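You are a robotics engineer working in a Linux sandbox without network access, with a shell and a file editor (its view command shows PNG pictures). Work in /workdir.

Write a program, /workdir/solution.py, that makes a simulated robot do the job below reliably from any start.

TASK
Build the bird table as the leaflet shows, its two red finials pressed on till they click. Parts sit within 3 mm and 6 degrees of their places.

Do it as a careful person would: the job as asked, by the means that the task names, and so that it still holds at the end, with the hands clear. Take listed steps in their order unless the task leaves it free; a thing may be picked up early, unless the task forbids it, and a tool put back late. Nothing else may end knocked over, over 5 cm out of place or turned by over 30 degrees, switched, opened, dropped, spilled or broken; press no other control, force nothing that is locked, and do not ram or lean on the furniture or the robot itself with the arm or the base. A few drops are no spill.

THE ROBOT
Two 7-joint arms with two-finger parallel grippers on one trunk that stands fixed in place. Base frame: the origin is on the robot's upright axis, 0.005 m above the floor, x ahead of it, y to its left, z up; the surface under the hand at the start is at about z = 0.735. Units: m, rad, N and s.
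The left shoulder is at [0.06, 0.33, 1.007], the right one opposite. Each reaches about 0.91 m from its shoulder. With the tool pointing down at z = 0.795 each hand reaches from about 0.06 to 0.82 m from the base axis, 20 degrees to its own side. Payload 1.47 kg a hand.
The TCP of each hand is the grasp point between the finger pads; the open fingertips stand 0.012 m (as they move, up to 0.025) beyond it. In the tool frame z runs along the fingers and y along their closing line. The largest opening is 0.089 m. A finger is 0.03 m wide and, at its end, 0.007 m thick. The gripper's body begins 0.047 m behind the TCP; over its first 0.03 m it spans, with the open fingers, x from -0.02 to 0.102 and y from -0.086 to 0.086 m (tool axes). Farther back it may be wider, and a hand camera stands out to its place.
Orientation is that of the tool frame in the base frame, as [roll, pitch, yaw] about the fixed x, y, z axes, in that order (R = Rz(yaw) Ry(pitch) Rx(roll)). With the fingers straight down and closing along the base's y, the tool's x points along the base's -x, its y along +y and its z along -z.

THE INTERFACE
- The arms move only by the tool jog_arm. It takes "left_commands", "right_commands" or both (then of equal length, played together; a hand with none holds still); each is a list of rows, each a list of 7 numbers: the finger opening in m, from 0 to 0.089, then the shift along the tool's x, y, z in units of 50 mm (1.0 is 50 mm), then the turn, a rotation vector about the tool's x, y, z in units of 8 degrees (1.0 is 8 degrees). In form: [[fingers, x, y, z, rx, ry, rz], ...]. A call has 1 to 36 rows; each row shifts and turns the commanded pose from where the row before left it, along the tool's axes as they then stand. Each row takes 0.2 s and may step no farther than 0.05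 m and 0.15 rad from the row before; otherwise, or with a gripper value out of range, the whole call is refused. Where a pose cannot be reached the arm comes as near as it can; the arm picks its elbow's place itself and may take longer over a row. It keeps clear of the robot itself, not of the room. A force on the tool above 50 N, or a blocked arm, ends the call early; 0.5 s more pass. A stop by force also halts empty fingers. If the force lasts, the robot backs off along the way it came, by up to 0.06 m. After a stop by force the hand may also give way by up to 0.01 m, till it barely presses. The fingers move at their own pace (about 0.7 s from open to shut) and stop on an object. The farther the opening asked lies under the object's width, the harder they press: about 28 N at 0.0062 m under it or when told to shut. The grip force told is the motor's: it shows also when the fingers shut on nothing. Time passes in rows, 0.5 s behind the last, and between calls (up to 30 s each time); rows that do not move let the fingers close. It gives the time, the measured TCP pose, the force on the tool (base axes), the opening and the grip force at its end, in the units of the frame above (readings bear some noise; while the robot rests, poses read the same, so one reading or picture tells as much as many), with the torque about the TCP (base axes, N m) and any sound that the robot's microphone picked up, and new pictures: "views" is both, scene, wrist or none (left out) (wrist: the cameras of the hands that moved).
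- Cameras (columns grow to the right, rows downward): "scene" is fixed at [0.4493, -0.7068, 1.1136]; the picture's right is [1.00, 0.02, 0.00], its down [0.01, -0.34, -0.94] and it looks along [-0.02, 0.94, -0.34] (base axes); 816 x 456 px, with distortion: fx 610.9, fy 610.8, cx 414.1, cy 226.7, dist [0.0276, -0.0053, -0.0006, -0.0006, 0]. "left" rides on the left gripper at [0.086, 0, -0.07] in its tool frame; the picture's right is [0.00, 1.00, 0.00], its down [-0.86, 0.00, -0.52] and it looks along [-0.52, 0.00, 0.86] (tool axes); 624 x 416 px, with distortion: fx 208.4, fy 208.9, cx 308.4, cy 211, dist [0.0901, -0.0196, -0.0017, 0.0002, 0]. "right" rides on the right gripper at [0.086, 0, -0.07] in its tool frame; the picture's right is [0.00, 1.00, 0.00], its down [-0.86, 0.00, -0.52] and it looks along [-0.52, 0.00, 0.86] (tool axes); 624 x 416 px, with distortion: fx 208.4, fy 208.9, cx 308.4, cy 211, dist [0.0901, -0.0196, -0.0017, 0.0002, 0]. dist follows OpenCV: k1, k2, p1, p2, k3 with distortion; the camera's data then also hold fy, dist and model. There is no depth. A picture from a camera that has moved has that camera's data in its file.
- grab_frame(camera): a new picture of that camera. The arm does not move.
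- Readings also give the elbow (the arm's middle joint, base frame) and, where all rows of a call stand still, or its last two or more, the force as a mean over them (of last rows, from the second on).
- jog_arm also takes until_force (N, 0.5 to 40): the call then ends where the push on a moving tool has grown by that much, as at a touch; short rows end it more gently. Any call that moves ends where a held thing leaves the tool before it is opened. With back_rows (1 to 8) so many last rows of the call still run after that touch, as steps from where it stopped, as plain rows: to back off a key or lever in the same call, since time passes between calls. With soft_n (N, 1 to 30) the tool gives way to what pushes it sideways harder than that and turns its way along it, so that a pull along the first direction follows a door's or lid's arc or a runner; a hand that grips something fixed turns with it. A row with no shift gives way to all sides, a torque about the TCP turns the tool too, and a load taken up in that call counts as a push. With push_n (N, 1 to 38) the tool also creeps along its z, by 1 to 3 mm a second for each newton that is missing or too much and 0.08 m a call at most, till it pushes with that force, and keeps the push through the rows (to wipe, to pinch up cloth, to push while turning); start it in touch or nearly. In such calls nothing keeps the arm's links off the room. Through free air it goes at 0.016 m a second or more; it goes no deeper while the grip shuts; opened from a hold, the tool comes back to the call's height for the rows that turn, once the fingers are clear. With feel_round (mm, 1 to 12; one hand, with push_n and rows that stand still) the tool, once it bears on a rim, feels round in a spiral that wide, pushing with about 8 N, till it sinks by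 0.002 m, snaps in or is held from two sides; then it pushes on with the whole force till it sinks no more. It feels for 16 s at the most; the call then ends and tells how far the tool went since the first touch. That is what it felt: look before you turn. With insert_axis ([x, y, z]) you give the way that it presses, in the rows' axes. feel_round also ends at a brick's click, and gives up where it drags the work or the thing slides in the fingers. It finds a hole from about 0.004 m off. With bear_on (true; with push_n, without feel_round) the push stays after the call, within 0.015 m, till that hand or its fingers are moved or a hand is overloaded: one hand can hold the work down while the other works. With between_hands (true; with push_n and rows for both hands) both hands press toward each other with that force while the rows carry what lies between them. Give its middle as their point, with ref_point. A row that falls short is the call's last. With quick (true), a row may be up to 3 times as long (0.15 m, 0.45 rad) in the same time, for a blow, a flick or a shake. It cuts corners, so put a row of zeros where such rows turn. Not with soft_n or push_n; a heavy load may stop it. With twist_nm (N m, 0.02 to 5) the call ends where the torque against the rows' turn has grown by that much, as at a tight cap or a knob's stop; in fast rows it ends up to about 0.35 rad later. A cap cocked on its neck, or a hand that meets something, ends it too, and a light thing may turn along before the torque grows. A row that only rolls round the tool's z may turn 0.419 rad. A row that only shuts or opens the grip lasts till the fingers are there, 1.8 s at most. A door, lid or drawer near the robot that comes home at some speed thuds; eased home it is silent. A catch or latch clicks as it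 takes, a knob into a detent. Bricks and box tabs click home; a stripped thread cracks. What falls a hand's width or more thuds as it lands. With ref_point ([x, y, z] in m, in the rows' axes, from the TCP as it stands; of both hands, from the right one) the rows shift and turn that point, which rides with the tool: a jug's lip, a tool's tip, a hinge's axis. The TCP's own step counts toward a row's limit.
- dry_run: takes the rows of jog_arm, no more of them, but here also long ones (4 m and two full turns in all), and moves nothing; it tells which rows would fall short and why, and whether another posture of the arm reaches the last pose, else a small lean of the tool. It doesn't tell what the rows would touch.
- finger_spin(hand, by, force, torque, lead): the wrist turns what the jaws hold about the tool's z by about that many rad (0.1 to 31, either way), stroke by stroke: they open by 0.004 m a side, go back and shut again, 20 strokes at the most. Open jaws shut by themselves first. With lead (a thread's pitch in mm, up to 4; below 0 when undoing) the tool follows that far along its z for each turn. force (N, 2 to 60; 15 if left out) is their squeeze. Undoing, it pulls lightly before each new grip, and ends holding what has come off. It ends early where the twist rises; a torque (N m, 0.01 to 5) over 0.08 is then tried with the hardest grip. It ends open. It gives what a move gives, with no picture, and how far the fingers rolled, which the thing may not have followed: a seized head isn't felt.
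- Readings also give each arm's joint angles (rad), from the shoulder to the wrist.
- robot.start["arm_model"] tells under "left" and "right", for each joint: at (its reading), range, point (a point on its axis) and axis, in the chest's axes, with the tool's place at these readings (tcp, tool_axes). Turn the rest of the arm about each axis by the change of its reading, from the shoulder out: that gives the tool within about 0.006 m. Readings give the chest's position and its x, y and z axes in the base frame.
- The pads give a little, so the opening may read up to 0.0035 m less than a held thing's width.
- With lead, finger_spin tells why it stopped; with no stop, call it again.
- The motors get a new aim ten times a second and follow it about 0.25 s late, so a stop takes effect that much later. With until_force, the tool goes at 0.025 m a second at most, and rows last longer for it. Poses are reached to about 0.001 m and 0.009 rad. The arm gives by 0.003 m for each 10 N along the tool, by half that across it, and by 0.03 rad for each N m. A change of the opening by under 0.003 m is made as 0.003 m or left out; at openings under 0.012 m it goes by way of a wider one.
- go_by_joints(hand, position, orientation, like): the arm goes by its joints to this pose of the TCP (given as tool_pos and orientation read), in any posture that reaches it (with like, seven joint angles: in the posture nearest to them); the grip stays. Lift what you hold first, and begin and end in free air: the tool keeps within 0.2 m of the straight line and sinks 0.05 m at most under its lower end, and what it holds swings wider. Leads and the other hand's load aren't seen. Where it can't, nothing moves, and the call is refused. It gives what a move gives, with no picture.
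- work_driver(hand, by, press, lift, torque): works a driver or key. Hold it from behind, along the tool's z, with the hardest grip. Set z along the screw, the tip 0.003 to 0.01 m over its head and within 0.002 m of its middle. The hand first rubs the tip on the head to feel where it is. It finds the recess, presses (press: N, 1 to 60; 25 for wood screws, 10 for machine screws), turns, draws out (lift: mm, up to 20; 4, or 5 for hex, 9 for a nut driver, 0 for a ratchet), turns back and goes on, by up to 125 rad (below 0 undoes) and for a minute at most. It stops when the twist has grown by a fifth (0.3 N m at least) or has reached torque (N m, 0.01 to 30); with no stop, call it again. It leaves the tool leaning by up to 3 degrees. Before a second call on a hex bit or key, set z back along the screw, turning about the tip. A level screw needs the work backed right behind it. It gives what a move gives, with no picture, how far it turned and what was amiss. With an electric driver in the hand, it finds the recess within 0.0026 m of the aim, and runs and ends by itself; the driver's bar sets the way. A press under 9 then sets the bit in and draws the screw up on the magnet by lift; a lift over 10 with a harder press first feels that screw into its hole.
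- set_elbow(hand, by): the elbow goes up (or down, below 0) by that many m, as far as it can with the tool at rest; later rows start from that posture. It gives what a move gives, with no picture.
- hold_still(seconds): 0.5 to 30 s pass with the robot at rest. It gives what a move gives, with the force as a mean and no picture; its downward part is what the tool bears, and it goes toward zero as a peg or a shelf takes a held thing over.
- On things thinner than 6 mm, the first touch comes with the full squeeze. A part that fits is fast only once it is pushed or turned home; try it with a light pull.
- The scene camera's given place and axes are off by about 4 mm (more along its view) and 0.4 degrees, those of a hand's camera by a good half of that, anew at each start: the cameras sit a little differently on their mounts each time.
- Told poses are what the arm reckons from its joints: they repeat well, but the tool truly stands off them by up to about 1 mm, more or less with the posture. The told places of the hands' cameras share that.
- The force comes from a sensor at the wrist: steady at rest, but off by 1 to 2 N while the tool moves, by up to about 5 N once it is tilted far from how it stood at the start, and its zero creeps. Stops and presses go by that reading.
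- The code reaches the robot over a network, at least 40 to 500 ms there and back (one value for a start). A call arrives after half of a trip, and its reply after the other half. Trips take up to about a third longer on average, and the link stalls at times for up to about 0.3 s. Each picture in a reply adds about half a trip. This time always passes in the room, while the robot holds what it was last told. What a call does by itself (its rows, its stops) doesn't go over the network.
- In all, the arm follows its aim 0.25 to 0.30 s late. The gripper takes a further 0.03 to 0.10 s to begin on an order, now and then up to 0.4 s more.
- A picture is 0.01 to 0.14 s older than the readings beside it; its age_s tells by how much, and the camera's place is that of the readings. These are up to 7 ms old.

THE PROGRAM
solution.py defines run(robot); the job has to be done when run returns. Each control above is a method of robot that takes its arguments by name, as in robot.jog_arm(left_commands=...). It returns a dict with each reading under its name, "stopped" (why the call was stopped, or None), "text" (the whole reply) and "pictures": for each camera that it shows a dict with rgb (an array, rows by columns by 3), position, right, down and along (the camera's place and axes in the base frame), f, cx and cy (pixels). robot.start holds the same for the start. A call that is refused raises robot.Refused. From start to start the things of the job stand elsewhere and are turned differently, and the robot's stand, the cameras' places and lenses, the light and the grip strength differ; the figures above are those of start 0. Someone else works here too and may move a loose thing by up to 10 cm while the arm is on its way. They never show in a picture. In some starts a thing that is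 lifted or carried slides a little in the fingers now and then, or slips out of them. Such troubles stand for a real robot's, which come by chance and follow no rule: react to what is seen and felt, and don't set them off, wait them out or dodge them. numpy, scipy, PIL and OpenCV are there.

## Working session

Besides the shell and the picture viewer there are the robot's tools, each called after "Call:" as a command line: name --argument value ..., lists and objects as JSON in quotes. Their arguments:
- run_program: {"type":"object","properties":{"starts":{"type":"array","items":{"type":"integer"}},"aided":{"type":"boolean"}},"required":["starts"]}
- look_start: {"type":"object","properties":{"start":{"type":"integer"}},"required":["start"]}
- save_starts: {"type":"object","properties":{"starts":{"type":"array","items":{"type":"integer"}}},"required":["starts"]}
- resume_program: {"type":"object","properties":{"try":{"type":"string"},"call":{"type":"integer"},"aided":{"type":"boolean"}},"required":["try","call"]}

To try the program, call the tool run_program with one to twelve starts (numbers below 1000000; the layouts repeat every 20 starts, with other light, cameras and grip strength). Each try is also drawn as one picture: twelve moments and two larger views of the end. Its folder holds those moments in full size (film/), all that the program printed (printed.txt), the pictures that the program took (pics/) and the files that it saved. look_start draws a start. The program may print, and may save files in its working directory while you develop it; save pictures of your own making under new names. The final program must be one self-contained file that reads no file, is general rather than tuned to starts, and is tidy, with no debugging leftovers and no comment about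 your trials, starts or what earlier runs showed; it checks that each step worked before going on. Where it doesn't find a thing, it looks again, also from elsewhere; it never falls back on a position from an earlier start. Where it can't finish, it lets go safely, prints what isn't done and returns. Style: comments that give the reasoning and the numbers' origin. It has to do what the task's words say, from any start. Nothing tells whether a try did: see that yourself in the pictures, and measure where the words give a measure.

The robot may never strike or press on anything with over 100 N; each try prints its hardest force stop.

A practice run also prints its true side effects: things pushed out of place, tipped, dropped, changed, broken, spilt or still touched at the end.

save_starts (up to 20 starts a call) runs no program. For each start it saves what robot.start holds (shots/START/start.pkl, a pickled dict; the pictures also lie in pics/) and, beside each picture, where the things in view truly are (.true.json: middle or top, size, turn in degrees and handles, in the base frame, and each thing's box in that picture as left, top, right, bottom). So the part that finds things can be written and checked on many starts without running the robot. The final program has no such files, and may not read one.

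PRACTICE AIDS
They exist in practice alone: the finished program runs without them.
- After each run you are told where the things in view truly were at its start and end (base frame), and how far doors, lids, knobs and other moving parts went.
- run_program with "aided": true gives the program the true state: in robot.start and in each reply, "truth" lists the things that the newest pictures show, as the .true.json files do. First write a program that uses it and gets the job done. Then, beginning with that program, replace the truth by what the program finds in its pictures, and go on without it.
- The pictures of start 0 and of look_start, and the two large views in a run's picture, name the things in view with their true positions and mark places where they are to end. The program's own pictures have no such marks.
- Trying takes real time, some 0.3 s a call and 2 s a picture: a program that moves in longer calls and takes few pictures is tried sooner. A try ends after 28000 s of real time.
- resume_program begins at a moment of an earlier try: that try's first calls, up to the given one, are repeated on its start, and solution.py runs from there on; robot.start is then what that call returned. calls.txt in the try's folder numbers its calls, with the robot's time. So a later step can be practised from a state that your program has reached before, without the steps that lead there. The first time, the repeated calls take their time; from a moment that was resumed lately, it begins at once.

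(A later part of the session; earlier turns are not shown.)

```bash
cd /workdir/dev/src; cat 30_view.py 35_fit.py 40_search.py
```

```text
# ----------------------------------------------------------------------------
# Pictures, and fitting shapes to their edges
# ----------------------------------------------------------------------------

# Brightness and two colour differences; those count more, as grain and shadows leave them alone.
CHANNELS = np.array([[0.33, 0.34, 0.33], [0.6, 0.0, -0.6], [-0.35, 0.7, -0.35]], np.float32)


def sample(image, pixels, interpolation=cv2.INTER_LINEAR):
    """The image's values at an (n, m, 2) array of pixels."""
    runs = np.array_split(pixels.astype(np.float32), pixels.shape[1] // 30000 + 1, 1)
    return np.hstack([cv2.remap(image, run, None, interpolation, borderMode=cv2.BORDER_REPLICATE)
                      for run in runs])  # OpenCV takes under 32767 columns at a time


class View:
    """One picture, with the pose of its camera and of the hands at that moment."""

    def __init__(self, picture, mount, tools, grippers):
        self.rgb = np.asarray(picture["rgb"])
        self.focal = np.array([picture["f"], picture.get("fy", picture["f"])])
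        self.middle = np.array([picture["cx"], picture["cy"]])
        self.lens = [float(k) for k in picture.get("dist", np.zeros(5))]
        axes = np.array([picture["right"], picture["down"], picture["along"]]).T
        self.told = pose(Rotation.from_matrix(axes).as_matrix(), picture["position"])
        self.mount = mount          # the camera's error on its mount, shared by its views
        self.slack = np.zeros(6)    # what the arm's own error adds in this posture
        self.tools, self.grippers = tools, grippers
        image = cv2.GaussianBlur(self.rgb.astype(np.float32) @ CHANNELS.T, (0, 0), 0.6)
        self.dx, self.dy = (np.rint(cv2.Scharr(image, -1, *order) / 2).astype(np.int16)
                            for order in ((1, 0), (0, 1)))  # in 1/16 grey level a pixel
        # Most of a picture is plain surface, so the median gradient tells its grain.
        self.grain = float(np.median(norm(self.dx[::4, ::4]))) + 5

    @property
    def T(self):
        return nudged(self.told, self.mount + self.slack)

    def project(self, points):
        local = moved(inverse(self.T), points)
        depth = np.maximum(local[..., 2], 1e-3)
        x, y = local[..., 0] / depth, local[..., 1] / depth
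        k1, k2, p1, p2, k3 = self.lens
        r2 = np.minimum(x * x + y * y, 3.5)  # the lens model folds back beyond the corners
        gain = 1 + r2 * (k1 + r2 * (k2 + r2 * k3)) + np.clip(2 * (p1 * y + p2 * x), -0.1, 0.1)
        return np.stack([x * gain + p2 * r2, y * gain + p1 * r2], -1) * self.focal + self.middle

    def rays(self, pixels):
        flat = cv2.undistortPoints(((pixels - self.middle) / self.focal)[None], np.eye(3),
                                   np.array(self.lens)).reshape(-1, 2)
        return unit(np.c_[flat, np.ones(len(flat))]) @ self.T[:3, :3].T

    def frames(self, pixels, border=4):
        rows, columns = self.rgb.shape[:2]
        u, v = pixels[..., 0], pixels[..., 1]
        return (u > border) & (v > border) & (u < columns - 1 - border) & (v < rows - 1 - border)

    def hidden(self, points, bodies, margin):
        eye = self.T[:3, 3]
        behind = np.zeros(len(points), bool)
        rays = unit(points - eye)
        for body in bodies if len(points) else []:
            T = body.seen_at(self)
            towards = moved(T, body.shape.centre) - eye
            if towards @ towards - max((rays @ towards).max(), 0) ** 2 < body.shape.radius ** 2:
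                back = inverse(T)
                behind |= body.shape.hides(moved(back, eye), moved(back, points), margin)
        return behind

    def range_for(self, shape):
        """Farther off, a slat is under 3 px wide, or a large thing under 100 px across."""
        return self.focal[0] * max(2.6 * MM, shape.radius / 50)

    def shows(self, points, shape):
        shown = self.frames(self.project(points))
        shown &= norm(points - self.told[:3, 3]) < self.range_for(shape)
        shown[shown] = ~self.hidden(points[shown], self.grippers, 0.8 * MM)
        return shown

    def without(self, bodies, cover=()):
        """A copy with the edges of known bodies rubbed out, so that nothing else borrows them."""
        kept = np.ones(self.rgb.shape[:2], np.uint8)
        for body in bodies:
            trace = Trace(self, body, [*bodies, *cover], 0)
            if len(trace):
                # Along an edge the points lie up to 11 mm apart.
                stroke = trace.normals[:, ::-1] * (1, -1) * norm(trace.gain)[:, None] * 5 * MM
                ends = np.stack([trace.pixels - stroke, trace.pixels + stroke], 1)
                cv2.polylines(kept, np.rint(ends).astype(np.int32), False, 0, 2)
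        plain = copy.copy(self)
        plain.dx, plain.dy = self.dx * kept[..., None], self.dy * kept[..., None]
        return plain


class Trace:
    """A body's visible edges in one view, and the picture's edges found across them."""

    def __init__(self, view, body, others, reach):
        self.view, self.body = view, body
        T = body.seen_at(view)
        eye = moved(inverse(T), view.T[:3, 3])
        local, tangents, outward, kinds = body.shape.contour(eye)
        points = moved(T, local)
        keep = ~body.shape.hides(eye, local, -0.25 * MM)
        self.possible = keep.sum()
        keep[keep] = view.shows(points[keep], body.shape)
        # Sight lines end 4 mm early, so that what a body stands on does not hide its foot.
        ends = points[keep] + 4 * MM * unit(view.told[:3, 3] - points[keep])
        keep[keep] = ~view.hidden(ends, [other for other in others if other is not body], 0.8 * MM)
        points, tangents, outward = points[keep], tangents[keep], outward[keep]
        self.points, self.kinds, self.keep = points, kinds[keep], keep
        if not len(points):
            return
        probes = view.project(points[:, None] + np.vstack([np.zeros(3), np.eye(3) * 1e-4]))
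        self.pixels = probes[:, 0]
        flow = (probes[:, 1:] - probes[:, :1]) / 1e-4
        normals = unit(np.einsum("nij,ni->nj", flow, tangents @ T[:3, :3].T))[:, ::-1] * (1, -1)
        gain = np.einsum("nij,nj->ni", flow, normals)
        sign = np.where((gain * (outward @ T[:3, :3].T)).sum(1) < 0, -1, 1)[:, None]
        self.normals = normals * sign  # in the picture, pointing off the material
        self.gain = gain * sign        # pixels along the normal for each m that the point moves
        self._measure(reach)

    def __len__(self):
        return len(self.points)

    def _measure(self, reach):
        steps = np.arange(-reach - 1, reach + 1.1, 1.0)
        line = self.pixels[:, None] + self.normals[:, None] * steps[:, None]
        nx, ny = self.normals[:, 0, None, None], self.normals[:, 1, None, None]
        aside = self.normals[:, None, ::-1] * (0.7, -0.7)
        dx, dy = (sum(sample(image, line + s * aside, cv2.INTER_CUBIC) for s in (-1, 1)) / 2
                  for image in (self.view.dx, self.view.dy))
        across, along = dx * nx + dy * ny, dy * nx - dx * ny
        size = norm(across)
        before, here, after = size[:, :-2], size[:, 1:-1], size[:, 2:]
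        peak = (here > before) & (here >= after)
        peak &= (self.kinds != MOUTH)[:, None] | (across[:, 1:-1, 0] < 0)  # holes are dark
        curve = np.minimum(before - 2 * here + after, -1e-6)
        self.offsets = steps[1:-1] + np.where(peak, 0.5 * (before - after) / curve, 0)
        energy = np.maximum(here ** 2 - 4 * norm(along)[:, 1:-1] ** 2, 0) * peak
        self.quality = energy / (energy + (3 * self.view.grain) ** 2)
        self.strength = np.sqrt(energy)

    def match(self, expected, tolerance):
        """For each point the likeliest edge near the expected offset: its miss and weight."""
        misses = self.offsets - np.reshape(expected, (-1, 1))
        nearness = np.exp(-0.5 * (misses / tolerance) ** 2)
        best = (self.quality * np.sqrt(self.strength) * nearness).argmax(1)
        rows = np.arange(len(self))
        return misses[rows, best], (self.quality * nearness)[rows, best]

    def leverage(self, frame):
        """Pixels that each point moves for a step of the given frame, which carries it."""
        moment = np.cross(self.points - frame[:3, 3], self.gain)
        return np.hstack([self.gain @ frame[:3, :3], moment @ frame[:3, :3]])


class Freedom:
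    """Bodies that may move as one in a fit, by sigma along the axes of frame."""

    def __init__(self, bodies, sigma, frame=None):
        self.bodies, self.sigma = bodies, sigma
        self.frame = shift(bodies[0].centre) if frame is None else frame
        self.step = np.zeros(6)
        self.origins = [inverse(self.frame) @ body.T for body in bodies]

    def apply(self):
        for body, origin in zip(self.bodies, self.origins):
            body.T = nudged(self.frame, self.step) @ origin


def resting(body):
    """The freedom of a thing at rest. Only long ones tilt, by lying on a rail or an edge."""
    tilt = 0.05 if body.shape.is_round and abs(body.T[2, 2]) > 0.999 else 2
    return Freedom([body], spread(5, (tilt, tilt, 2 + 0.3 / body.shape.radius)))


EDGE_NOISE = 0.6  # px; single points scatter by 0.25, but those along one edge err together


def fit(views, freedoms, scenery, reach=6, calibrate=False):
    """Move bodies until their edges lie on the pictures' edges, from up to reach px away.

    With calibrate, the errors of the cameras' mounts and of the arms' poses are fitted too.
    """
    unknowns = {id(free.step): (free.step, free.sigma) for free in freedoms}
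    for view in views if calibrate else []:
        unknowns[id(view.mount)] = (view.mount, spread(3, 0.3))
        unknowns[id(view.slack)] = (view.slack, spread(0.3, 0.05))
    columns = {key: np.arange(6) + 6 * i for i, key in enumerate(unknowns)}
    stiffness = np.concatenate([sigma for _, sigma in unknowns.values()]) ** -2.0
    tolerance = reach * 0.6
    while tolerance > 0.45:
        equations = []
        for view, free in itertools.product(views, freedoms):
            for body in free.bodies:
                trace = Trace(view, body, scenery, max(2, round(tolerance / 0.6)))
                if not len(trace):
                    continue
                frame = body.seen_at(view) @ inverse(body.T) @ nudged(free.frame, free.step)
                J, keys = trace.leverage(frame), [free.step]
                if calibrate:
                    camera = -trace.leverage(view.T)
                    J = np.hstack([J, camera, camera * (body.hand is None)])
                    keys += [view.mount, view.slack]
                equations.append((trace, J, np.concatenate([columns[id(key)] for key in keys])))
        so_far = np.concatenate([value for value, _ in unknowns.values()])
        change = np.zeros(len(so_far))
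        for _ in range(3):
            H, g = np.diag(stiffness), -stiffness * so_far
            for trace, J, index in equations:
                expected = J @ change[index]
                miss, weight = trace.match(expected, max(tolerance, 0.7))
                weighted = J.T * weight / EDGE_NOISE ** 2
                H[np.ix_(index, index)] += weighted @ J
                g[index] += weighted @ (miss + expected)
            change = np.linalg.solve(H, g)
            tolerance *= 0.8
        for key, (value, _) in unknowns.items():
            value += change[columns[key]]
        for free in freedoms:
            free.apply()


def has_colour(rgb, colour):
    """Generous tests, as the light, the cameras and the paint all vary."""
    r, g, b = np.moveaxis(rgb + 4.0, -1, 0)
    return {"red": r > 1.55 * g,
            "blue": b > 1.12 * r,
            "green": (g > 1.04 * r) & (g > b),
            "white": (r < 1.45 * b) & (g > 100),
            "wood": (r > 1.03 * b) & (r > 0.98 * g),
            "grey": r < 1.4 * b}[colour]


def support(views, bodies, scenery):
    """How well the pictures bear bodies out (0 to 1), and how many whole views of one they hold."""
    agreed = asked = shown = 0.0
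    for view, body in itertools.product(views, bodies):
        trace = Trace(view, body, scenery, 2)
        if len(trace) < 6:
            continue
        weight = trace.match(0, 1.0)[1]
        inside = sample(view.rgb, (trace.pixels - 2 * trace.normals)[None])[0]
        weight *= np.where(has_colour(inside, body.shape.colour), 1, 0.3)
        # Two faces that meet in a crease are often lit alike, so a missing crease says little.
        counts = np.where(trace.kinds == CREASE, 0.3, 1)
        agreed += weight @ counts
        asked += counts.sum()
        shown += len(trace) / trace.possible
    return agreed / (asked + 2), shown


# ----------------------------------------------------------------------------
# Finding things anywhere on the table
# ----------------------------------------------------------------------------

class Edgels:
    """A view's edge pixels: each is a ray, and a plane through it in which the edge must lie."""

    def __init__(self, view):
        edges = cv2.Canny(view.dx, view.dy, 1.5 * view.grain, 3 * view.grain, L2gradient=True)
        rows, columns = np.nonzero(edges)
        dx, dy = view.dx[rows, columns].astype(float), view.dy[rows, columns].astype(float)
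        angle = 0.5 * np.arctan2(2 * (dx * dy).sum(1), (dx * dx - dy * dy).sum(1))
        across = np.c_[np.cos(angle), np.sin(angle)]
        pixels = np.c_[columns, rows].astype(float)
        energy = (dx * dx + dy * dy).sum(1)
        rays = view.rays(pixels)
        planes = unit(np.cross(rays, view.rays(pixels + across[:, ::-1] * (1, -1))))
        self.rays, self.planes = rays @ view.T[:3, :3], planes @ view.T[:3, :3]  # camera's axes
        self.quality = energy / (energy + (4 * view.grain) ** 2)
        self.quality[view.hidden(view.T[:3, 3] + 0.15 * rays, view.grippers, 1 * MM)] = 0
        self.sides = sample(view.rgb, np.array([pixels + 2 * across, pixels - 2 * across]))


class Sweep:
    """Scores every place and turn of a shape over a patch of the table.

    For one height and one direction, the edge pixels that could belong to such an edge are cast
    onto a map of the patch, from all views. A pose's score is then a sum of shifted maps.
    """

    LAYER = TRAY_HEIGHT / 4
    FULL_MARK = 45  # for a clear edge in one view; those of five views fit into a byte
    MEMORY = 30e6   # bytes of maps kept

    def __init__(self, views, shape, low, high, pitch):
        self.views, self.shape, self.pitch = views, shape, pitch
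        self.rim = int(shape.radius / pitch) + 2
        self.origin = np.array(low[:2]) - self.rim * pitch
        self.size = (np.subtract(high[:2], low[:2]) / pitch).astype(int) + 1
        self.maps, self.edgels = collections.OrderedDict(), []
        for view in views:
            edgels, back = Edgels(view), view.T[:3, :3].T
            tinted = has_colour(edgels.sides, shape.colour).any(0) & (edgels.quality > 0)
            self.edgels.append((view.T[:3, 3], view.range_for(shape), edgels.rays[tinted] @ back,
                                edgels.planes[tinted] @ back, edgels.quality[tinted]))

    def edge_map(self, key):
        if key not in self.maps:
            if len(self.maps) * np.prod(self.size + 2 * self.rim) > self.MEMORY:
                self.maps.popitem(last=False)
            height, direction, radius = key[0] * self.LAYER, unit(np.array(key[1:4])), key[4] * MM
            total = np.zeros(self.size + 2 * self.rim, np.uint8)
            for eye, farthest, rays, planes, quality in self.edgels:
                chosen = np.abs(planes @ direction) < 0.25
                rays, planes = rays[chosen], planes[chosen]
                aside = rays @ np.cross(direction, np.eye(3))
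                starts = eye + radius * unit(aside)  # from a round outline to its axis
                run = (height - starts[:, 2]) / np.minimum(rays[:, 2], -1e-3)
                cells = ((starts + rays * run[:, None])[:, :2] - self.origin) / self.pitch
                cells = np.rint(cells).astype(int)
                good = (np.abs(planes @ direction) < 0.28 * norm(aside)) & (run < farthest)
                good &= np.all((cells >= 0) & (cells < total.shape), 1)
                marks = np.zeros_like(total)
                marks[tuple(cells[good].T)] = quality[chosen][good] * self.FULL_MARK / 3
                total = cv2.add(total, marks + 2 * cv2.dilate(marks, None))
            self.maps[key] = total
        self.maps.move_to_end(key)
        return self.maps[key]

    def coverage(self, height):
        """How many of the views show each place."""
        axes = [(np.arange(0, n, 5) + self.rim + 2) * self.pitch for n in self.size]
        grid = np.stack(np.meshgrid(*axes, [height], indexing="ij"), -1)[:, :, 0]
        points = grid.reshape(-1, 3) + np.r_[self.origin, 0]
        count = sum(view.shows(points, self.shape) for view in self.views).reshape(grid.shape[:2])
        width = self.rim // 5 * 2 + 1
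        count = cv2.blur(count.astype(np.float32), (width, width))
        return cv2.resize(count, (int(self.size[1]), int(self.size[0])))

    def guesses(self, rest, level, count):
        """The best (score, pose) pairs for the shape lying on one face at one height."""
        shape = self.shape
        lying = rest @ shift(-shape.centre)
        lying[2, 3] += level - moved(lying, shape.skin)[:, 2].min()
        points, directions, radii = shape.seen_from_above(rest[2, :3])
        sweep = shape.yaw_period(rest[2, :3])
        yaws = np.linspace(0, sweep, int(sweep / min(2 * self.pitch / shape.radius, 0.2)) + 1, False)
        best = np.zeros(self.size, np.uint16)
        best_yaw = np.zeros(self.size)
        for yaw in yaws:
            T = turn(Z * yaw) @ lying
            places, ways = moved(T, points), directions @ T[:3, :3].T
            ways *= np.where(ways @ (1, 0.01, 0.001) < 0, -1, 1)[:, None]
            keys = np.rint(np.c_[places[:, 2] / self.LAYER, ways * 4, radii / MM]).astype(int)
            cells = np.rint(places[:, :2] / self.pitch).astype(int) + self.rim
            score = np.zeros_like(best)
            for key, (i, j) in zip(keys.tolist(), cells.tolist()):
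                score += self.edge_map(tuple(key))[i:i + len(best), j:j + best.shape[1]]
            best_yaw[score > best] = yaw
            best = np.maximum(best, score)
        seen = self.coverage(moved(lying, shape.centre)[2])
        score = best / (self.FULL_MARK * len(points) * (np.maximum(seen, 1) + 1.5))
        peaks = np.argwhere((score == cv2.dilate(score, np.ones((5, 5)))) & (score > 0))
        peaks = peaks[np.argsort(-score[tuple(peaks.T)])[:count]]
        return [(score[i, j], shift(np.r_[self.origin + (self.rim + np.r_[i, j]) * self.pitch, 0])
                 @ turn(Z * best_yaw[i, j]) @ lying) for i, j in peaks]


def search(views, shape, patch, rests, levels, scenery, follow=3):
    """Yields (support, body) for each thing of this shape in a patch, the clearest first.

    For each way of lying and each level, so many of the sweep's best guesses are fitted.
    """
    pitch = np.clip(shape.radius / 15, 1.5 * MM, 3.5 * MM)
    sweep = Sweep(views, shape, *patch, pitch)
    lists = [sweep.guesses(rest, level, 300) for rest in rests for level in levels]
    scenery = list(scenery)
    while True:
        guesses = []
        for ranked in lists:
            chosen = []
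            for score, T in ranked:
                if (len(chosen) < follow
                        and all(shape.apart(T, other) > 4 * pitch for _, other in chosen)
                        and not any(map(Body(shape, T).overlaps, scenery))):
                    chosen.append((score, T))
            guesses += chosen
        found = []
        for score, T in guesses:
            if score < 0.6 * max(score for score, _ in guesses):
                continue
            # Many things look much the same either way round, so both ways are tried.
            turned = turn_about(moved(T, shape.centre), Z * np.pi) @ T
            for start in [T] + [turned] * int(shape.apart(T, turned) > 4 * pitch):
                body = Body(shape, start)
                fit(views, [resting(body)], scenery, reach=5)
                agreement, shown = support(views, [body], scenery)
                if shown > 0.4 and not any(map(body.overlaps, scenery)):
                    found.append((agreement, body))
        if not found:
            return
        best = max(found, key=lambda pair: pair[0])
        scenery.append(best[1])
        yield best


def patch_round(points, margin):
    points = np.reshape(points, (-1, 3))
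    return points.min(0) - margin, points.max(0) + margin
```

```bash
cd /workdir/dev/src; cat 50_arm.py 60_bench.py
```

```text
# ----------------------------------------------------------------------------
# The arms
# ----------------------------------------------------------------------------

CLEAR_HEIGHT = 1.07  # 7 cm over the leaflet, the tallest thing on the table
MOST_ROWS = 36       # that one call of jog_arm takes


class Setback(Exception):
    """A step did not work out; looking again and starting it anew may help."""


class Kinematics:
    """One arm's geometry, from the robot's own model of it."""

    def __init__(self, start, side):
        model, chest = start["arm_model"][side], np.array(start["chest position"])
        self.zero = np.array(model["at"])
        self.low, self.high = np.transpose(model["range"])
        self.points, self.axes = model["point"] + chest, unit(np.array(model["axis"]))
        rotation = Rotation.from_euler("xyz", start[side + "_orientation"]).as_matrix()
        self.tool = pose(rotation, model["tcp"] + chest)
        self.shoulder = self.points[0]
        self.sense = np.sign(self.axes[0, 2])  # the arms mirror each other

    def chain(self, joints):
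        """Tool poses, joint places and joint axes for rows of joint angles."""
        T = np.tile(np.eye(4), (len(joints), 1, 1))
        points, axes = np.zeros((2, len(joints), 7, 3))
        for i, angle in enumerate((joints - self.zero).T[..., None, None]):
            R = T[:, :3, :3]
            points[:, i], axes[:, i] = R @ self.points[i] + T[:, :3, 3], R @ self.axes[i]
            K = np.cross(np.eye(3), self.axes[i])
            T[:, :3, :3] = R @ (np.eye(3) + np.sin(angle) * K + (1 - np.cos(angle)) * (K @ K))
            T[:, :3, 3] = points[:, i] - T[:, :3, :3] @ self.points[i]
        return T @ self.tool, points, axes

    def bearing(self, position):
        offset = position - self.shoulder
        return np.arctan2(offset[..., 1], offset[..., 0])

    def rough_postures(self, targets):
        joints = np.tile([0, 0.3, 0, 1.7, 0, 1.14, 0], (len(targets), 1))  # elbow up, tool down
        joints[:, 0] = self.sense * self.bearing(targets[:, :3, 3] - 0.2 * targets[:, :3, 2])
        roll = self.chain(joints)[0].transpose(0, 2, 1)[:, :3, :3] @ targets[:, :3, :3]
        joints[:, 6] = self.sense * np.arctan2(roll[:, 1, 0] - roll[:, 0, 1],
                                               roll[:, 0, 0] + roll[:, 1, 1])
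        return joints

    def postures(self, targets, near=None):
        """Joint angles for tool poses (elbow up, or near given ones), and which are in reach."""
        joints = self.rough_postures(targets) if near is None else np.tile(near, (len(targets), 1))
        for round_ in range(24):
            # The spare joint is spent on keeping the three rolling joints near their middles.
            pull = np.array([0, 0, 1, 0, 0.1, 0, 0.01]) * (2e-4 if round_ < 18 else 0)
            joints = np.clip(joints, self.low, self.high)
            tools, points, axes = self.chain(joints)
            twist = Rotation.from_matrix(targets[:, :3, :3] @ tools[:, :3, :3].transpose(0, 2, 1))
            error = np.hstack([targets[:, :3, 3] - tools[:, :3, 3], 0.3 * twist.as_rotvec()])
            J = np.concatenate([np.cross(axes, tools[:, None, :3, 3] - points), 0.3 * axes], 2)
            step = np.linalg.solve(J @ J.transpose(0, 2, 1) + np.diag(pull + 2e-4),
                                   J @ error[..., None] - (pull * joints)[..., None])[..., 0]
            joints = joints + step / np.maximum(1, np.abs(step).max(1, keepdims=True) / 0.4)
        # The arm is straight at an elbow reading of 0.4.
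        return np.clip(joints, self.low, self.high), (norm(error) < 0.5 * MM) & (joints[:, 3] > 0.6)

    def strain(self, targets):
        """A cost for each pose, growing as the arm stretches or a joint nears its stop."""
        joints, good = self.postures(targets)
        room = np.minimum(joints - self.low, self.high - joints).min(1)
        good &= (joints[:, 3] > 0.8) & (room > 0.2) & (np.abs(joints[:, 2]) < 0.7)
        cost = 3 * np.maximum(1.15 - joints[:, 3], 0) + 3 * np.maximum(0.5 - room, 0)
        return np.where(good, cost, np.inf)


class Arm:
    """One arm's readings and its plain moves."""

    def __init__(self, rig, side):
        self.rig, self.side = rig, side
        self.kinematics = Kinematics(rig.robot.start, side)
        self.mount = np.zeros(6)
        self.read(rig.robot.start)
        self.aim, self.jaws = self.T, WIDE_OPEN  # what the arm was last told
        self.held = self.carry = None            # its load, and the plan by which it took it
        # It waits outside its own shoulder, higher than anything on the table.
        self.outward = np.sign(self.kinematics.shoulder[1])
        self.waiting_pose = pointing_down((0.33, 0.55 * self.outward, CLEAR_HEIGHT),
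                                          -90 * DEG * self.outward)

    def read(self, reply):
        rotation = Rotation.from_euler("xyz", reply[self.side + "_orientation"]).as_matrix()
        self.T = pose(rotation, reply[self.side + "_tool_pos"])
        self.joints = np.array(reply[self.side + "_joint angles"])
        self.force = np.array(reply[self.side + "_wrist_force"])  # dev
        self.opening = reply[self.side + "_gripper_width"]

    def load_at(self, T):
        """The gripper and what it holds, as they would stand with the tool at T."""
        bodies = [Body(gripper_shape(round(self.opening / MM)), T)]
        return bodies + ([Body(self.held.shape, T @ self.held.T)] if self.held else [])

    def grips(self, width):
        return -3.5 * MM < self.opening - width < 2.5 * MM  # the pads give by up to 3.5 mm

    def check(self, amiss):
        """Raise if a move went wrong. The robot then aims at where the tool stands."""
        if amiss:
            self.aim = self.T
        if self.held and self.opening < self.jaws + 1.5 * MM:
            raise Setback(f"the {self.held.shape.name} slipped out of the fingers")
        if amiss:
            raise Setback(f"the {self.side} arm fell short")

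    def swing(self, target, joints, halvings=2):
        """Go by the joints, which also brings a drifted elbow back up."""
        try:
            reply = self.rig.call(
                "go_by_joints", hand=self.side, position=target[:3, 3].tolist(),
                orientation=Rotation.from_matrix(target[:3, :3]).as_euler("xyz").tolist(),
                like=joints.tolist())
        except Setback:  # the robot refuses wide arcs; half an arc bulges a quarter as much
            if not halvings:
                raise
            halfway = (self.joints + joints) / 2
            self.swing(self.kinematics.chain(halfway[None])[0][0], halfway, halvings - 1)
            self.swing(target, joints, halvings - 1)
        else:
            self.aim = target
            self.check(reply["stopped"])

    def jog(self, steps, **options):
        rows = [[self.jaws, *map(float, step / spread(50, 8))] for step in steps]
        return self.rig.call("jog_arm", **{self.side + "_commands": rows}, **options)

    def follow(self, poses):
        reply = self.jog([step_between(a, b) for a, b in zip([self.aim] + poses, poses)])
        self.aim = poses[-1]
        self.check(reply["stopped"] or "out of reach" in reply["text"]
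                   or np.any(np.abs(step_between(self.aim, self.T)) > spread(6, 2)))

    def steps_to(self, target, pace):
        way = step_between(self.aim, target)
        count = int(min(max(norm(way[:3]) / pace, norm(way[3:]) / 0.1) + 1, MOST_ROWS))
        return stations(self.aim, target, count)[1:]

    def line(self, target, pace=25 * MM):
        """Go straight, pace m a row."""
        self.follow(self.steps_to(target, pace))

    def feel(self, target, pace, force):
        """Go straight till the push has grown by force (N), and tell whether it has."""
        start, poses = self.aim, self.steps_to(target, pace)
        reply = self.jog([step_between(a, b) for a, b in zip([start] + poses, poses)],
                         until_force=force)
        self.aim = target
        if reply["stopped"]:  # the robot then aims at the point of the line next to the tool
            way = step_between(start, target)
            gone = step_between(start, self.T)[:3] @ way[:3] / (way[:3] @ way[:3] + 1e-12)
            self.aim = nudged(start, way * gone)
        self.check("out of reach" in reply["text"])
        return bool(reply["stopped"])

    def set_jaws(self, opening):
        opening = float(np.clip(opening, 0, WIDE_OPEN))
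        if opening != self.jaws:
            self.jaws = opening
            self.jog([np.zeros(6)])


class Rig:
    """The robot: its two arms, its cameras and its microphone."""

    def __init__(self, robot):
        self.robot = robot
        self.arms = [Arm(self, "left"), Arm(self, "right")]
        self.mounts = {"scene": np.zeros(6), **{arm.side: arm.mount for arm in self.arms}}
        self.heard = ""

    def other(self, arm):
        return self.arms[arm is self.arms[0]]

    def call(self, control, **arguments):
        try:
            reply = getattr(self.robot, control)(**arguments)
        except self.robot.Refused as refusal:
            raise Setback(f"{control} was refused: {refusal}") from refusal
        for arm in self.arms:
            if arm.side + "_tool_pos" in reply:
                arm.read(reply)
        self.heard += str(reply.get("heard") or "")
        return reply

    def view(self, camera):
        reply = self.call("grab_frame", camera=camera)
        grippers = [arm.load_at(arm.T)[0] for arm in self.arms]
        return View(reply["pictures"][camera], self.mounts[camera],
                    {arm: arm.T for arm in self.arms}, grippers)


# ----------------------------------------------------------------------------
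# The bench: what is on it, and moving about over it
# ----------------------------------------------------------------------------

TABLE_TOP = ((0.2, -0.7), (1.1, 0.95))  # all that the hands reach, and the leaflet behind it
CONVINCING = 0.45                       # support: real things get 0.5 to 0.9, chance under 0.4
REFUTED = 0.28                          # what is left to a thing that is not there


class Bench:
    """Where everything is believed to be. built starts with the floor, which carries the rest."""

    def __init__(self, rig):
        self.rig = rig
        self.fixtures, self.loose, self.built = [], [], []
        self.table = 0.735  # as stated, until it has been measured

    @property
    def bodies(self):
        return self.fixtures + self.loose + self.built

    @property
    def scenery(self):
        return self.bodies + [arm.held for arm in self.rig.arms if arm.held]

    def goal(self, place):
        return self.built[0].T @ place.T

    def occupant(self, place, bodies):
        """The part that sits in a place, a little closer than the 3 mm allowed, or None."""
        goal = Body(place.shape, self.goal(place))
        leeway = CATCH if place.shape is FINIAL else 0
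        return next((body for body in bodies if body.shape is place.shape
                     and norm(body.centre - goal.centre) < 2.3 * MM + leeway
                     and body.shape.apart(body.T, goal.T) < 4.5 * MM + leeway), None)

    def mates(self, place):
        """The built parts that take the part of this place."""
        goal = Body(place.shape, self.goal(place))
        return [body for body in self.built
                if body.shape is place.mate and body.gap_to(goal, 2 * MM) < 2 * MM]

    def lacking(self, shape):
        """How many parts of this shape are unaccounted for."""
        return (sum(place.shape is shape for place in PLACES)
                - sum(body.shape is shape for body in self.scenery))

    def clearance(self, body, enough, bodies=None):
        gaps = [body.gap_to(other, enough) for other in (self.bodies if bodies is None else bodies)]
        return min([enough, body.corners[:, 2].min() - self.table] + gaps)

    # -- moving ---------------------------------------------------------------

    def is_clear(self, arm, poses, margin):
        other = self.rig.other(arm)
        obstacles = self.bodies + other.load_at(other.T)
        return all(self.clearance(body, margin, obstacles) >= margin
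                   for T in poses for body in arm.load_at(T))

    def drawn_in(self, arm, T, margin, near=None):
        """T, brought towards the shoulder till it is in reach and clear; None if it never is."""
        inward = unit((arm.kinematics.shoulder - T[:3, 3]) * (1, 1, 0))
        poses = np.array([shift(inward * way) @ T for way in np.arange(0, 0.25, 0.015)])
        joints, good = arm.kinematics.postures(poses, near)
        return next(((T, q) for T, q in zip(poses[good], joints[good])
                     if self.is_clear(arm, [T], margin)), None)

    def make_way_for(self, arm):
        other = self.rig.other(arm)
        if not other.held:
            self.park(other)

    def park(self, arm):
        if not np.allclose(arm.aim, arm.waiting_pose):
            self.cross(arm, arm.waiting_pose)

    def travel(self, arm, target):
        self.make_way_for(arm)
        self.cross(arm, target)

    def cross(self, arm, target):
        """Go up, across and down to target, no higher than the things on the way demand."""
        rises = (0, 0.025, 0.05, 0.08, 0.12, 0.16, 0.21, 0.27, 0.34)
        # A hand that stopped in touch with something has no clear way up, but must take it.
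        for leaving, rise in itertools.product((3 * MM, -5 * MM), rises):
            height = min(arm.aim[2, 3], target[2, 3]) + rise
            ends = [self.drawn_in(arm, shift(Z * max(height - T[2, 3], 0)) @ T, 18 * MM, near)
                    for T, near in ((arm.aim, arm.joints), (target, None))]
            if not all(ends):
                continue
            (up, first), (over, last) = ends
            if (self.is_clear(arm, arm.kinematics.chain(np.linspace(first, last, 30))[0], 17 * MM)
                    and self.is_clear(arm, stations(arm.aim, up, 6)[1:], leaving)
                    and self.is_clear(arm, stations(target, over, 6)[1:], 2 * MM)):
                if not np.allclose(up, arm.aim):
                    arm.line(up)
                arm.swing(over, last)
                if not np.allclose(over, target):
                    arm.line(target)
                return
        raise Setback(f"the {arm.side} arm has no clear way")

    # -- looking --------------------------------------------------------------

    def look_from(self, arm, poses):
        """Yields a view from each of the tool poses, or from as near as the arm gets."""
        self.make_way_for(arm)
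        for T in poses:
            stand = self.drawn_in(arm, T, 35 * MM)  # room for the fingers to open out of the view
            if stand:
                self.cross(arm, stand[0])
                if not arm.held:
                    arm.set_jaws(WIDE_OPEN)
                yield self.rig.view(arm.side)

    def look_round(self, point, skew=0):
        """Four close views of a point. Their two slants also tell how the camera is mounted."""
        arm = min(self.rig.arms, key=lambda a: (not a.held, norm(a.kinematics.shoulder - point)))
        bearing = arm.kinematics.bearing(point) + skew
        return list(self.look_from(arm, [
            pointing_down(point, bearing - yaw * DEG * arm.outward, pitch * DEG) @ shift(-0.21 * Z)
            for yaw, pitch in [(135, 35), (45, -15), (-45, -15), (-135, 35)]]))

    def calibrate(self, views, reach):
        """Fit everything known together with the cameras' mounts."""
        fit(views, [resting(body) for body in self.bodies], self.bodies, reach, True)
        self.table = np.mean([body.T[2, 3] for body in self.built[:1] + self.fixtures[:2]])

    def find_large(self, views, shape, levels, patch=TABLE_TOP):
        found = search(views, shape, patch, [pose()], levels, self.bodies, 6)
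        agreement, body = next(found, (0, None))
        log("found", round(agreement, 2), body and desc(body))  # dev
        if agreement < REFUTED:  # the cameras are not calibrated yet, so little is asked
            raise Setback(f"the {shape.name} is nowhere to be seen")
        return body

    def ways_to_lie(self, shape, effort):
        """Turns and heights to search: as laid out (0), on any face (1), leaning or on top (2)."""
        levels = self.table + np.array([0, TRAY_HEIGHT, TRAY_HEIGHT + 6 * MM])  # rails, floor
        if effort == 0:
            return [(shape.rests[:2 if shape is FINIAL else 1], levels)]
        if effort == 1:
            return [(shape.rests, levels)]
        tops = np.unique(np.round([body.corners[:, 2].max() for body in self.loose + self.built], 2))
        leaning = [turn(axis * angle * DEG) @ rest for rest in shape.rests[:3]
                   for axis in (X, Y) for angle in (-36, -18, 18, 36)]
        return [(shape.rests[:3], tops), (leaning, levels[:2])]

    def find_parts(self, views, patch, effort):
        """Search for all that is lacking. Large parts first: small outlines fit within theirs."""
        for shape in sorted(HOLDS, key=lambda shape: -shape.radius):
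            for rests, levels in self.ways_to_lie(shape, effort):
                if not self.lacking(shape):
                    break
                plain = [view.without(self.scenery) for view in views]
                found = search(plain, shape, patch, rests, levels, self.bodies)
                for agreement, body in itertools.islice(found, self.lacking(shape)):
                    log("found", effort, round(agreement, 2), desc(body))  # dev
                    if agreement > CONVINCING - 0.05:  # some of its own edges are rubbed out too
                        self.loose.append(body)

    def survey(self, skew):
        """Find the large things from high up, then the parts from close to the trays."""
        self.fixtures, self.loose, self.built = [], [], []
        wide = [self.rig.view(camera) for camera in self.rig.mounts]
        for arm, spots in zip(self.rig.arms, [(0.25, 0.55), (0.0, -0.25)]):
            yaw = skew - 90 * DEG * arm.outward
            wide += self.look_from(
                arm, [pointing_down((0.52, y, CLEAR_HEIGHT), yaw, 10 * DEG) for y in spots])
        self.built.append(self.find_large(wide, FLOOR, self.table + np.arange(-8, 17, 8) * MM))
        self.calibrate(wide, 4)
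        behind = ((self.built[0].centre[0] + 0.15, TABLE_TOP[0][1]), TABLE_TOP[1])
        for shape, patch in ((BARE_TRAY, TABLE_TOP), (BARE_TRAY, TABLE_TOP), (LEAFLET, behind)):
            self.fixtures.append(self.find_large(wide, shape, [self.table], patch))
        trays = sorted(self.fixtures[:2], key=lambda tray: tray.centre[1])
        close = [view for tray in trays for view in self.look_round(tray.centre, skew)]
        self.calibrate(wide + close, 8)
        for effort in (0, 0, 1):  # the parts found sharpen the calibration, and that the search
            self.find_parts(wide[:1] + close, patch_round([t.centre for t in trays], 0.28), effort)
            self.calibrate(wide + close, 3)
        self.fixtures[:2] = [
            max((Body(shape, tray.T @ twin) for shape in TRAYS for twin in BARE_TRAY.twins),
                key=lambda body: support(close, [body], self.loose)[0]) for tray in trays]
        log("table", self.table, {k: m / spread(1, 1) for k, m in self.rig.mounts.items()})  # dev
        log("supports", np.array([support(close, [body], self.bodies)[0] for body in self.loose]))  # dev

    # -- keeping up to date ---------------------------------------------------

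    def follow_floor(self, views):
        """Refine the place of all that is built, and tell whether it is still about there."""
        freedom = Freedom(self.built, spread((3, 3, 0.1), (0.03, 0.03, 2)))
        fit(views, [freedom], self.scenery, 6)
        agreement, shown = support(views, self.built, self.scenery)
        log("  floor", freedom.step / spread(1, 1), round(agreement, 2), round(shown, 1))  # dev
        return agreement > CONVINCING - 0.05 or shown < 0.3

    def find_floor(self):
        """Look for the floor round its last place, and move all that is built along with it."""
        floor, others = self.built[0], self.fixtures + self.loose
        views = self.look_round(floor.centre + Z * 0.03)
        found = next(search(views, FLOOR, patch_round(floor.centre, 0.15), [pose()], [self.table],
                            others, 6), (0, floor))[1]
        log("FLOOR SEARCH", desc(found))  # dev
        # Its middle may be hidden, and its outline alone is the same either way round.
        options = [[Body(body.shape, T @ inverse(floor.T) @ body.T) for body in self.built]
                   for T in (floor.T, found.T, found.T @ HALF_TURN)]
        self.built = max(options, key=lambda built: support(views, built, built + others)[0])
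        self.follow_floor(views)

    def review(self, point, skew, effort):
        """Look round a point, forget what is not there, and search for what is lacking."""
        views = self.look_round(np.r_[point[:2], self.table + 0.02], skew)
        if not self.follow_floor(views):
            self.find_floor()
        for body in self.loose + self.built[1:]:
            trial, others = Body(body.shape, body.T), [b for b in self.scenery if b is not body]
            fit(views, [resting(trial)], others, 4)
            agreement, shown = support(views, [trial], others)
            if shown > 1.2 and agreement < 0.5: log("  review", round(agreement, 2), round(shown, 1), desc(body))  # dev
            if shown < 1.2:
                continue
            if body in self.built:
                if agreement < REFUTED - 0.05:
                    self.built.remove(body)
            elif agreement < CONVINCING - 0.05:
                self.loose.remove(body)
            else:
                body.T = trial.T
        for depth in range(1, effort + 1):
            self.find_parts(views, patch_round(point, 0.22), depth)

    def hunt(self, shape, near, skew):
        """Find the parts of a shape that are lacking: round a point, then all over the table."""
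        spots = [np.array([x, y, 0]) for x in (0.38, 0.66) for y in np.arange(-0.4, 0.7, 0.26)]
        for spot in [near] + sorted(spots, key=lambda spot: norm((spot - near)[:2])):
            if not self.lacking(shape):
                break
            self.review(spot, skew, 2 if norm((spot - near)[:2]) < 0.25 else 1)

    def confirm(self, views, part):
        """Refine a part's place before the fingers close on it, and check that it is there."""
        # Two views on the way down give its height, on which the arms differ by a millimetre or so.
        tilt = 0.05 if part.shape.is_round else 0.3
        height = 0.1 if len(views) == 1 else 0.7
        others = [body for body in self.bodies if body is not part]
        before = part.centre  # dev
        fit(views, [Freedom([part], spread((2, 2, height), (tilt, tilt, 3)))], others, 5)
        agreement = support(views, [part], others)[0]
        # A long part that was slid along itself still fits fairly, so look for a better fit.
        rest, level = turn_onto(part.T[2, :3], Z), part.corners[:, 2].min()
        better, rival = next(search(views[-1:], part.shape, patch_round(part.centre, 0.11), [rest],
                                    [level], others), (0, part))
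        log("  confirm", round(agreement, 2), (part.centre - before) / MM, "rival", round(better, 2), round(part.shape.apart(part.T, rival.T) / MM))  # dev
        if agreement < REFUTED or (better > max(support(views[-1:], [part], others)[0], CONVINCING)
                                   + 0.05 and part.shape.apart(part.T, rival.T) > 7 * MM):
            if part in self.loose:
                self.loose.remove(part)
            raise Setback(f"a {part.shape.name} has been moved")

    def locate(self, place, views):
        """Where a part has to go, going by the very parts that take it."""
        goal, mates = Body(place.shape, self.goal(place)), self.mates(place)
        copies = [Body(mate.shape, mate.T) for mate in mates]
        freedom = Freedom(copies, spread((1, 1, 0.3), (0.1, 0.1, 0.5)), shift(goal.centre))
        fit(views, [freedom], copies + [body for body in self.scenery if body not in mates], 3)
        log("  mates", len(mates), freedom.step / spread(1, 1))  # dev
        return copies[0].T @ inverse(mates[0].T) @ goal.T

    def inspect(self, arm, place):
        """See how a part that was just let go sits: from where the hand is, and from the side."""
        centre = moved(self.goal(place), place.shape.centre)
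        yaw = np.arctan2(arm.T[0, 1], -arm.T[1, 1])
        sides = np.array([pointing_down(centre, yaw + angle * DEG, -10 * DEG) @ shift(-0.13 * Z)
                          for angle in (90, -90, 50, -50, 130, -130)])
        sides = sides[np.argsort(arm.kinematics.strain(sides), kind="stable")]
        views = [self.rig.view(arm.side), *itertools.islice(self.look_from(arm, sides), 1)]
        self.follow_floor(views)
        # It may be seated, stand on the rim, or have only one end in.
        goal, tilt = self.goal(place), place.depth / place.shape.radius / 2
        tilts = [turn_about(place.shape.centre, axis * tilt)
                 for axis in [Y, -Y] + [X, -X] * (place.shape is DISH)]
        starts = [(0.08, pose()), (0, shift(Z * place.depth))]
        starts += [(0, shift(Z * place.depth / 2) @ T) for T in [pose()] + tilts]
        options = []
        for benefit, T in starts:
            body = Body(place.shape, goal @ T)
            fit(views, [Freedom([body], spread(1, 0.7))], self.bodies, 4)
            options.append((support(views, [body], self.bodies)[0] + benefit, body))
        agreement, body = max(options, key=lambda option: option[0])
        log("  SITS", place.shape.name, np.array([a for a, _ in options]), round(place.shape.apart(body.T, goal) / MM, 1), (moved(inverse(goal), body.centre) - body.shape.centre) / MM)  # dev
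        if agreement < REFUTED + 0.05:
            raise Setback(f"the {place.shape.name} did not stay in its place")
        self.loose.append(body)
```

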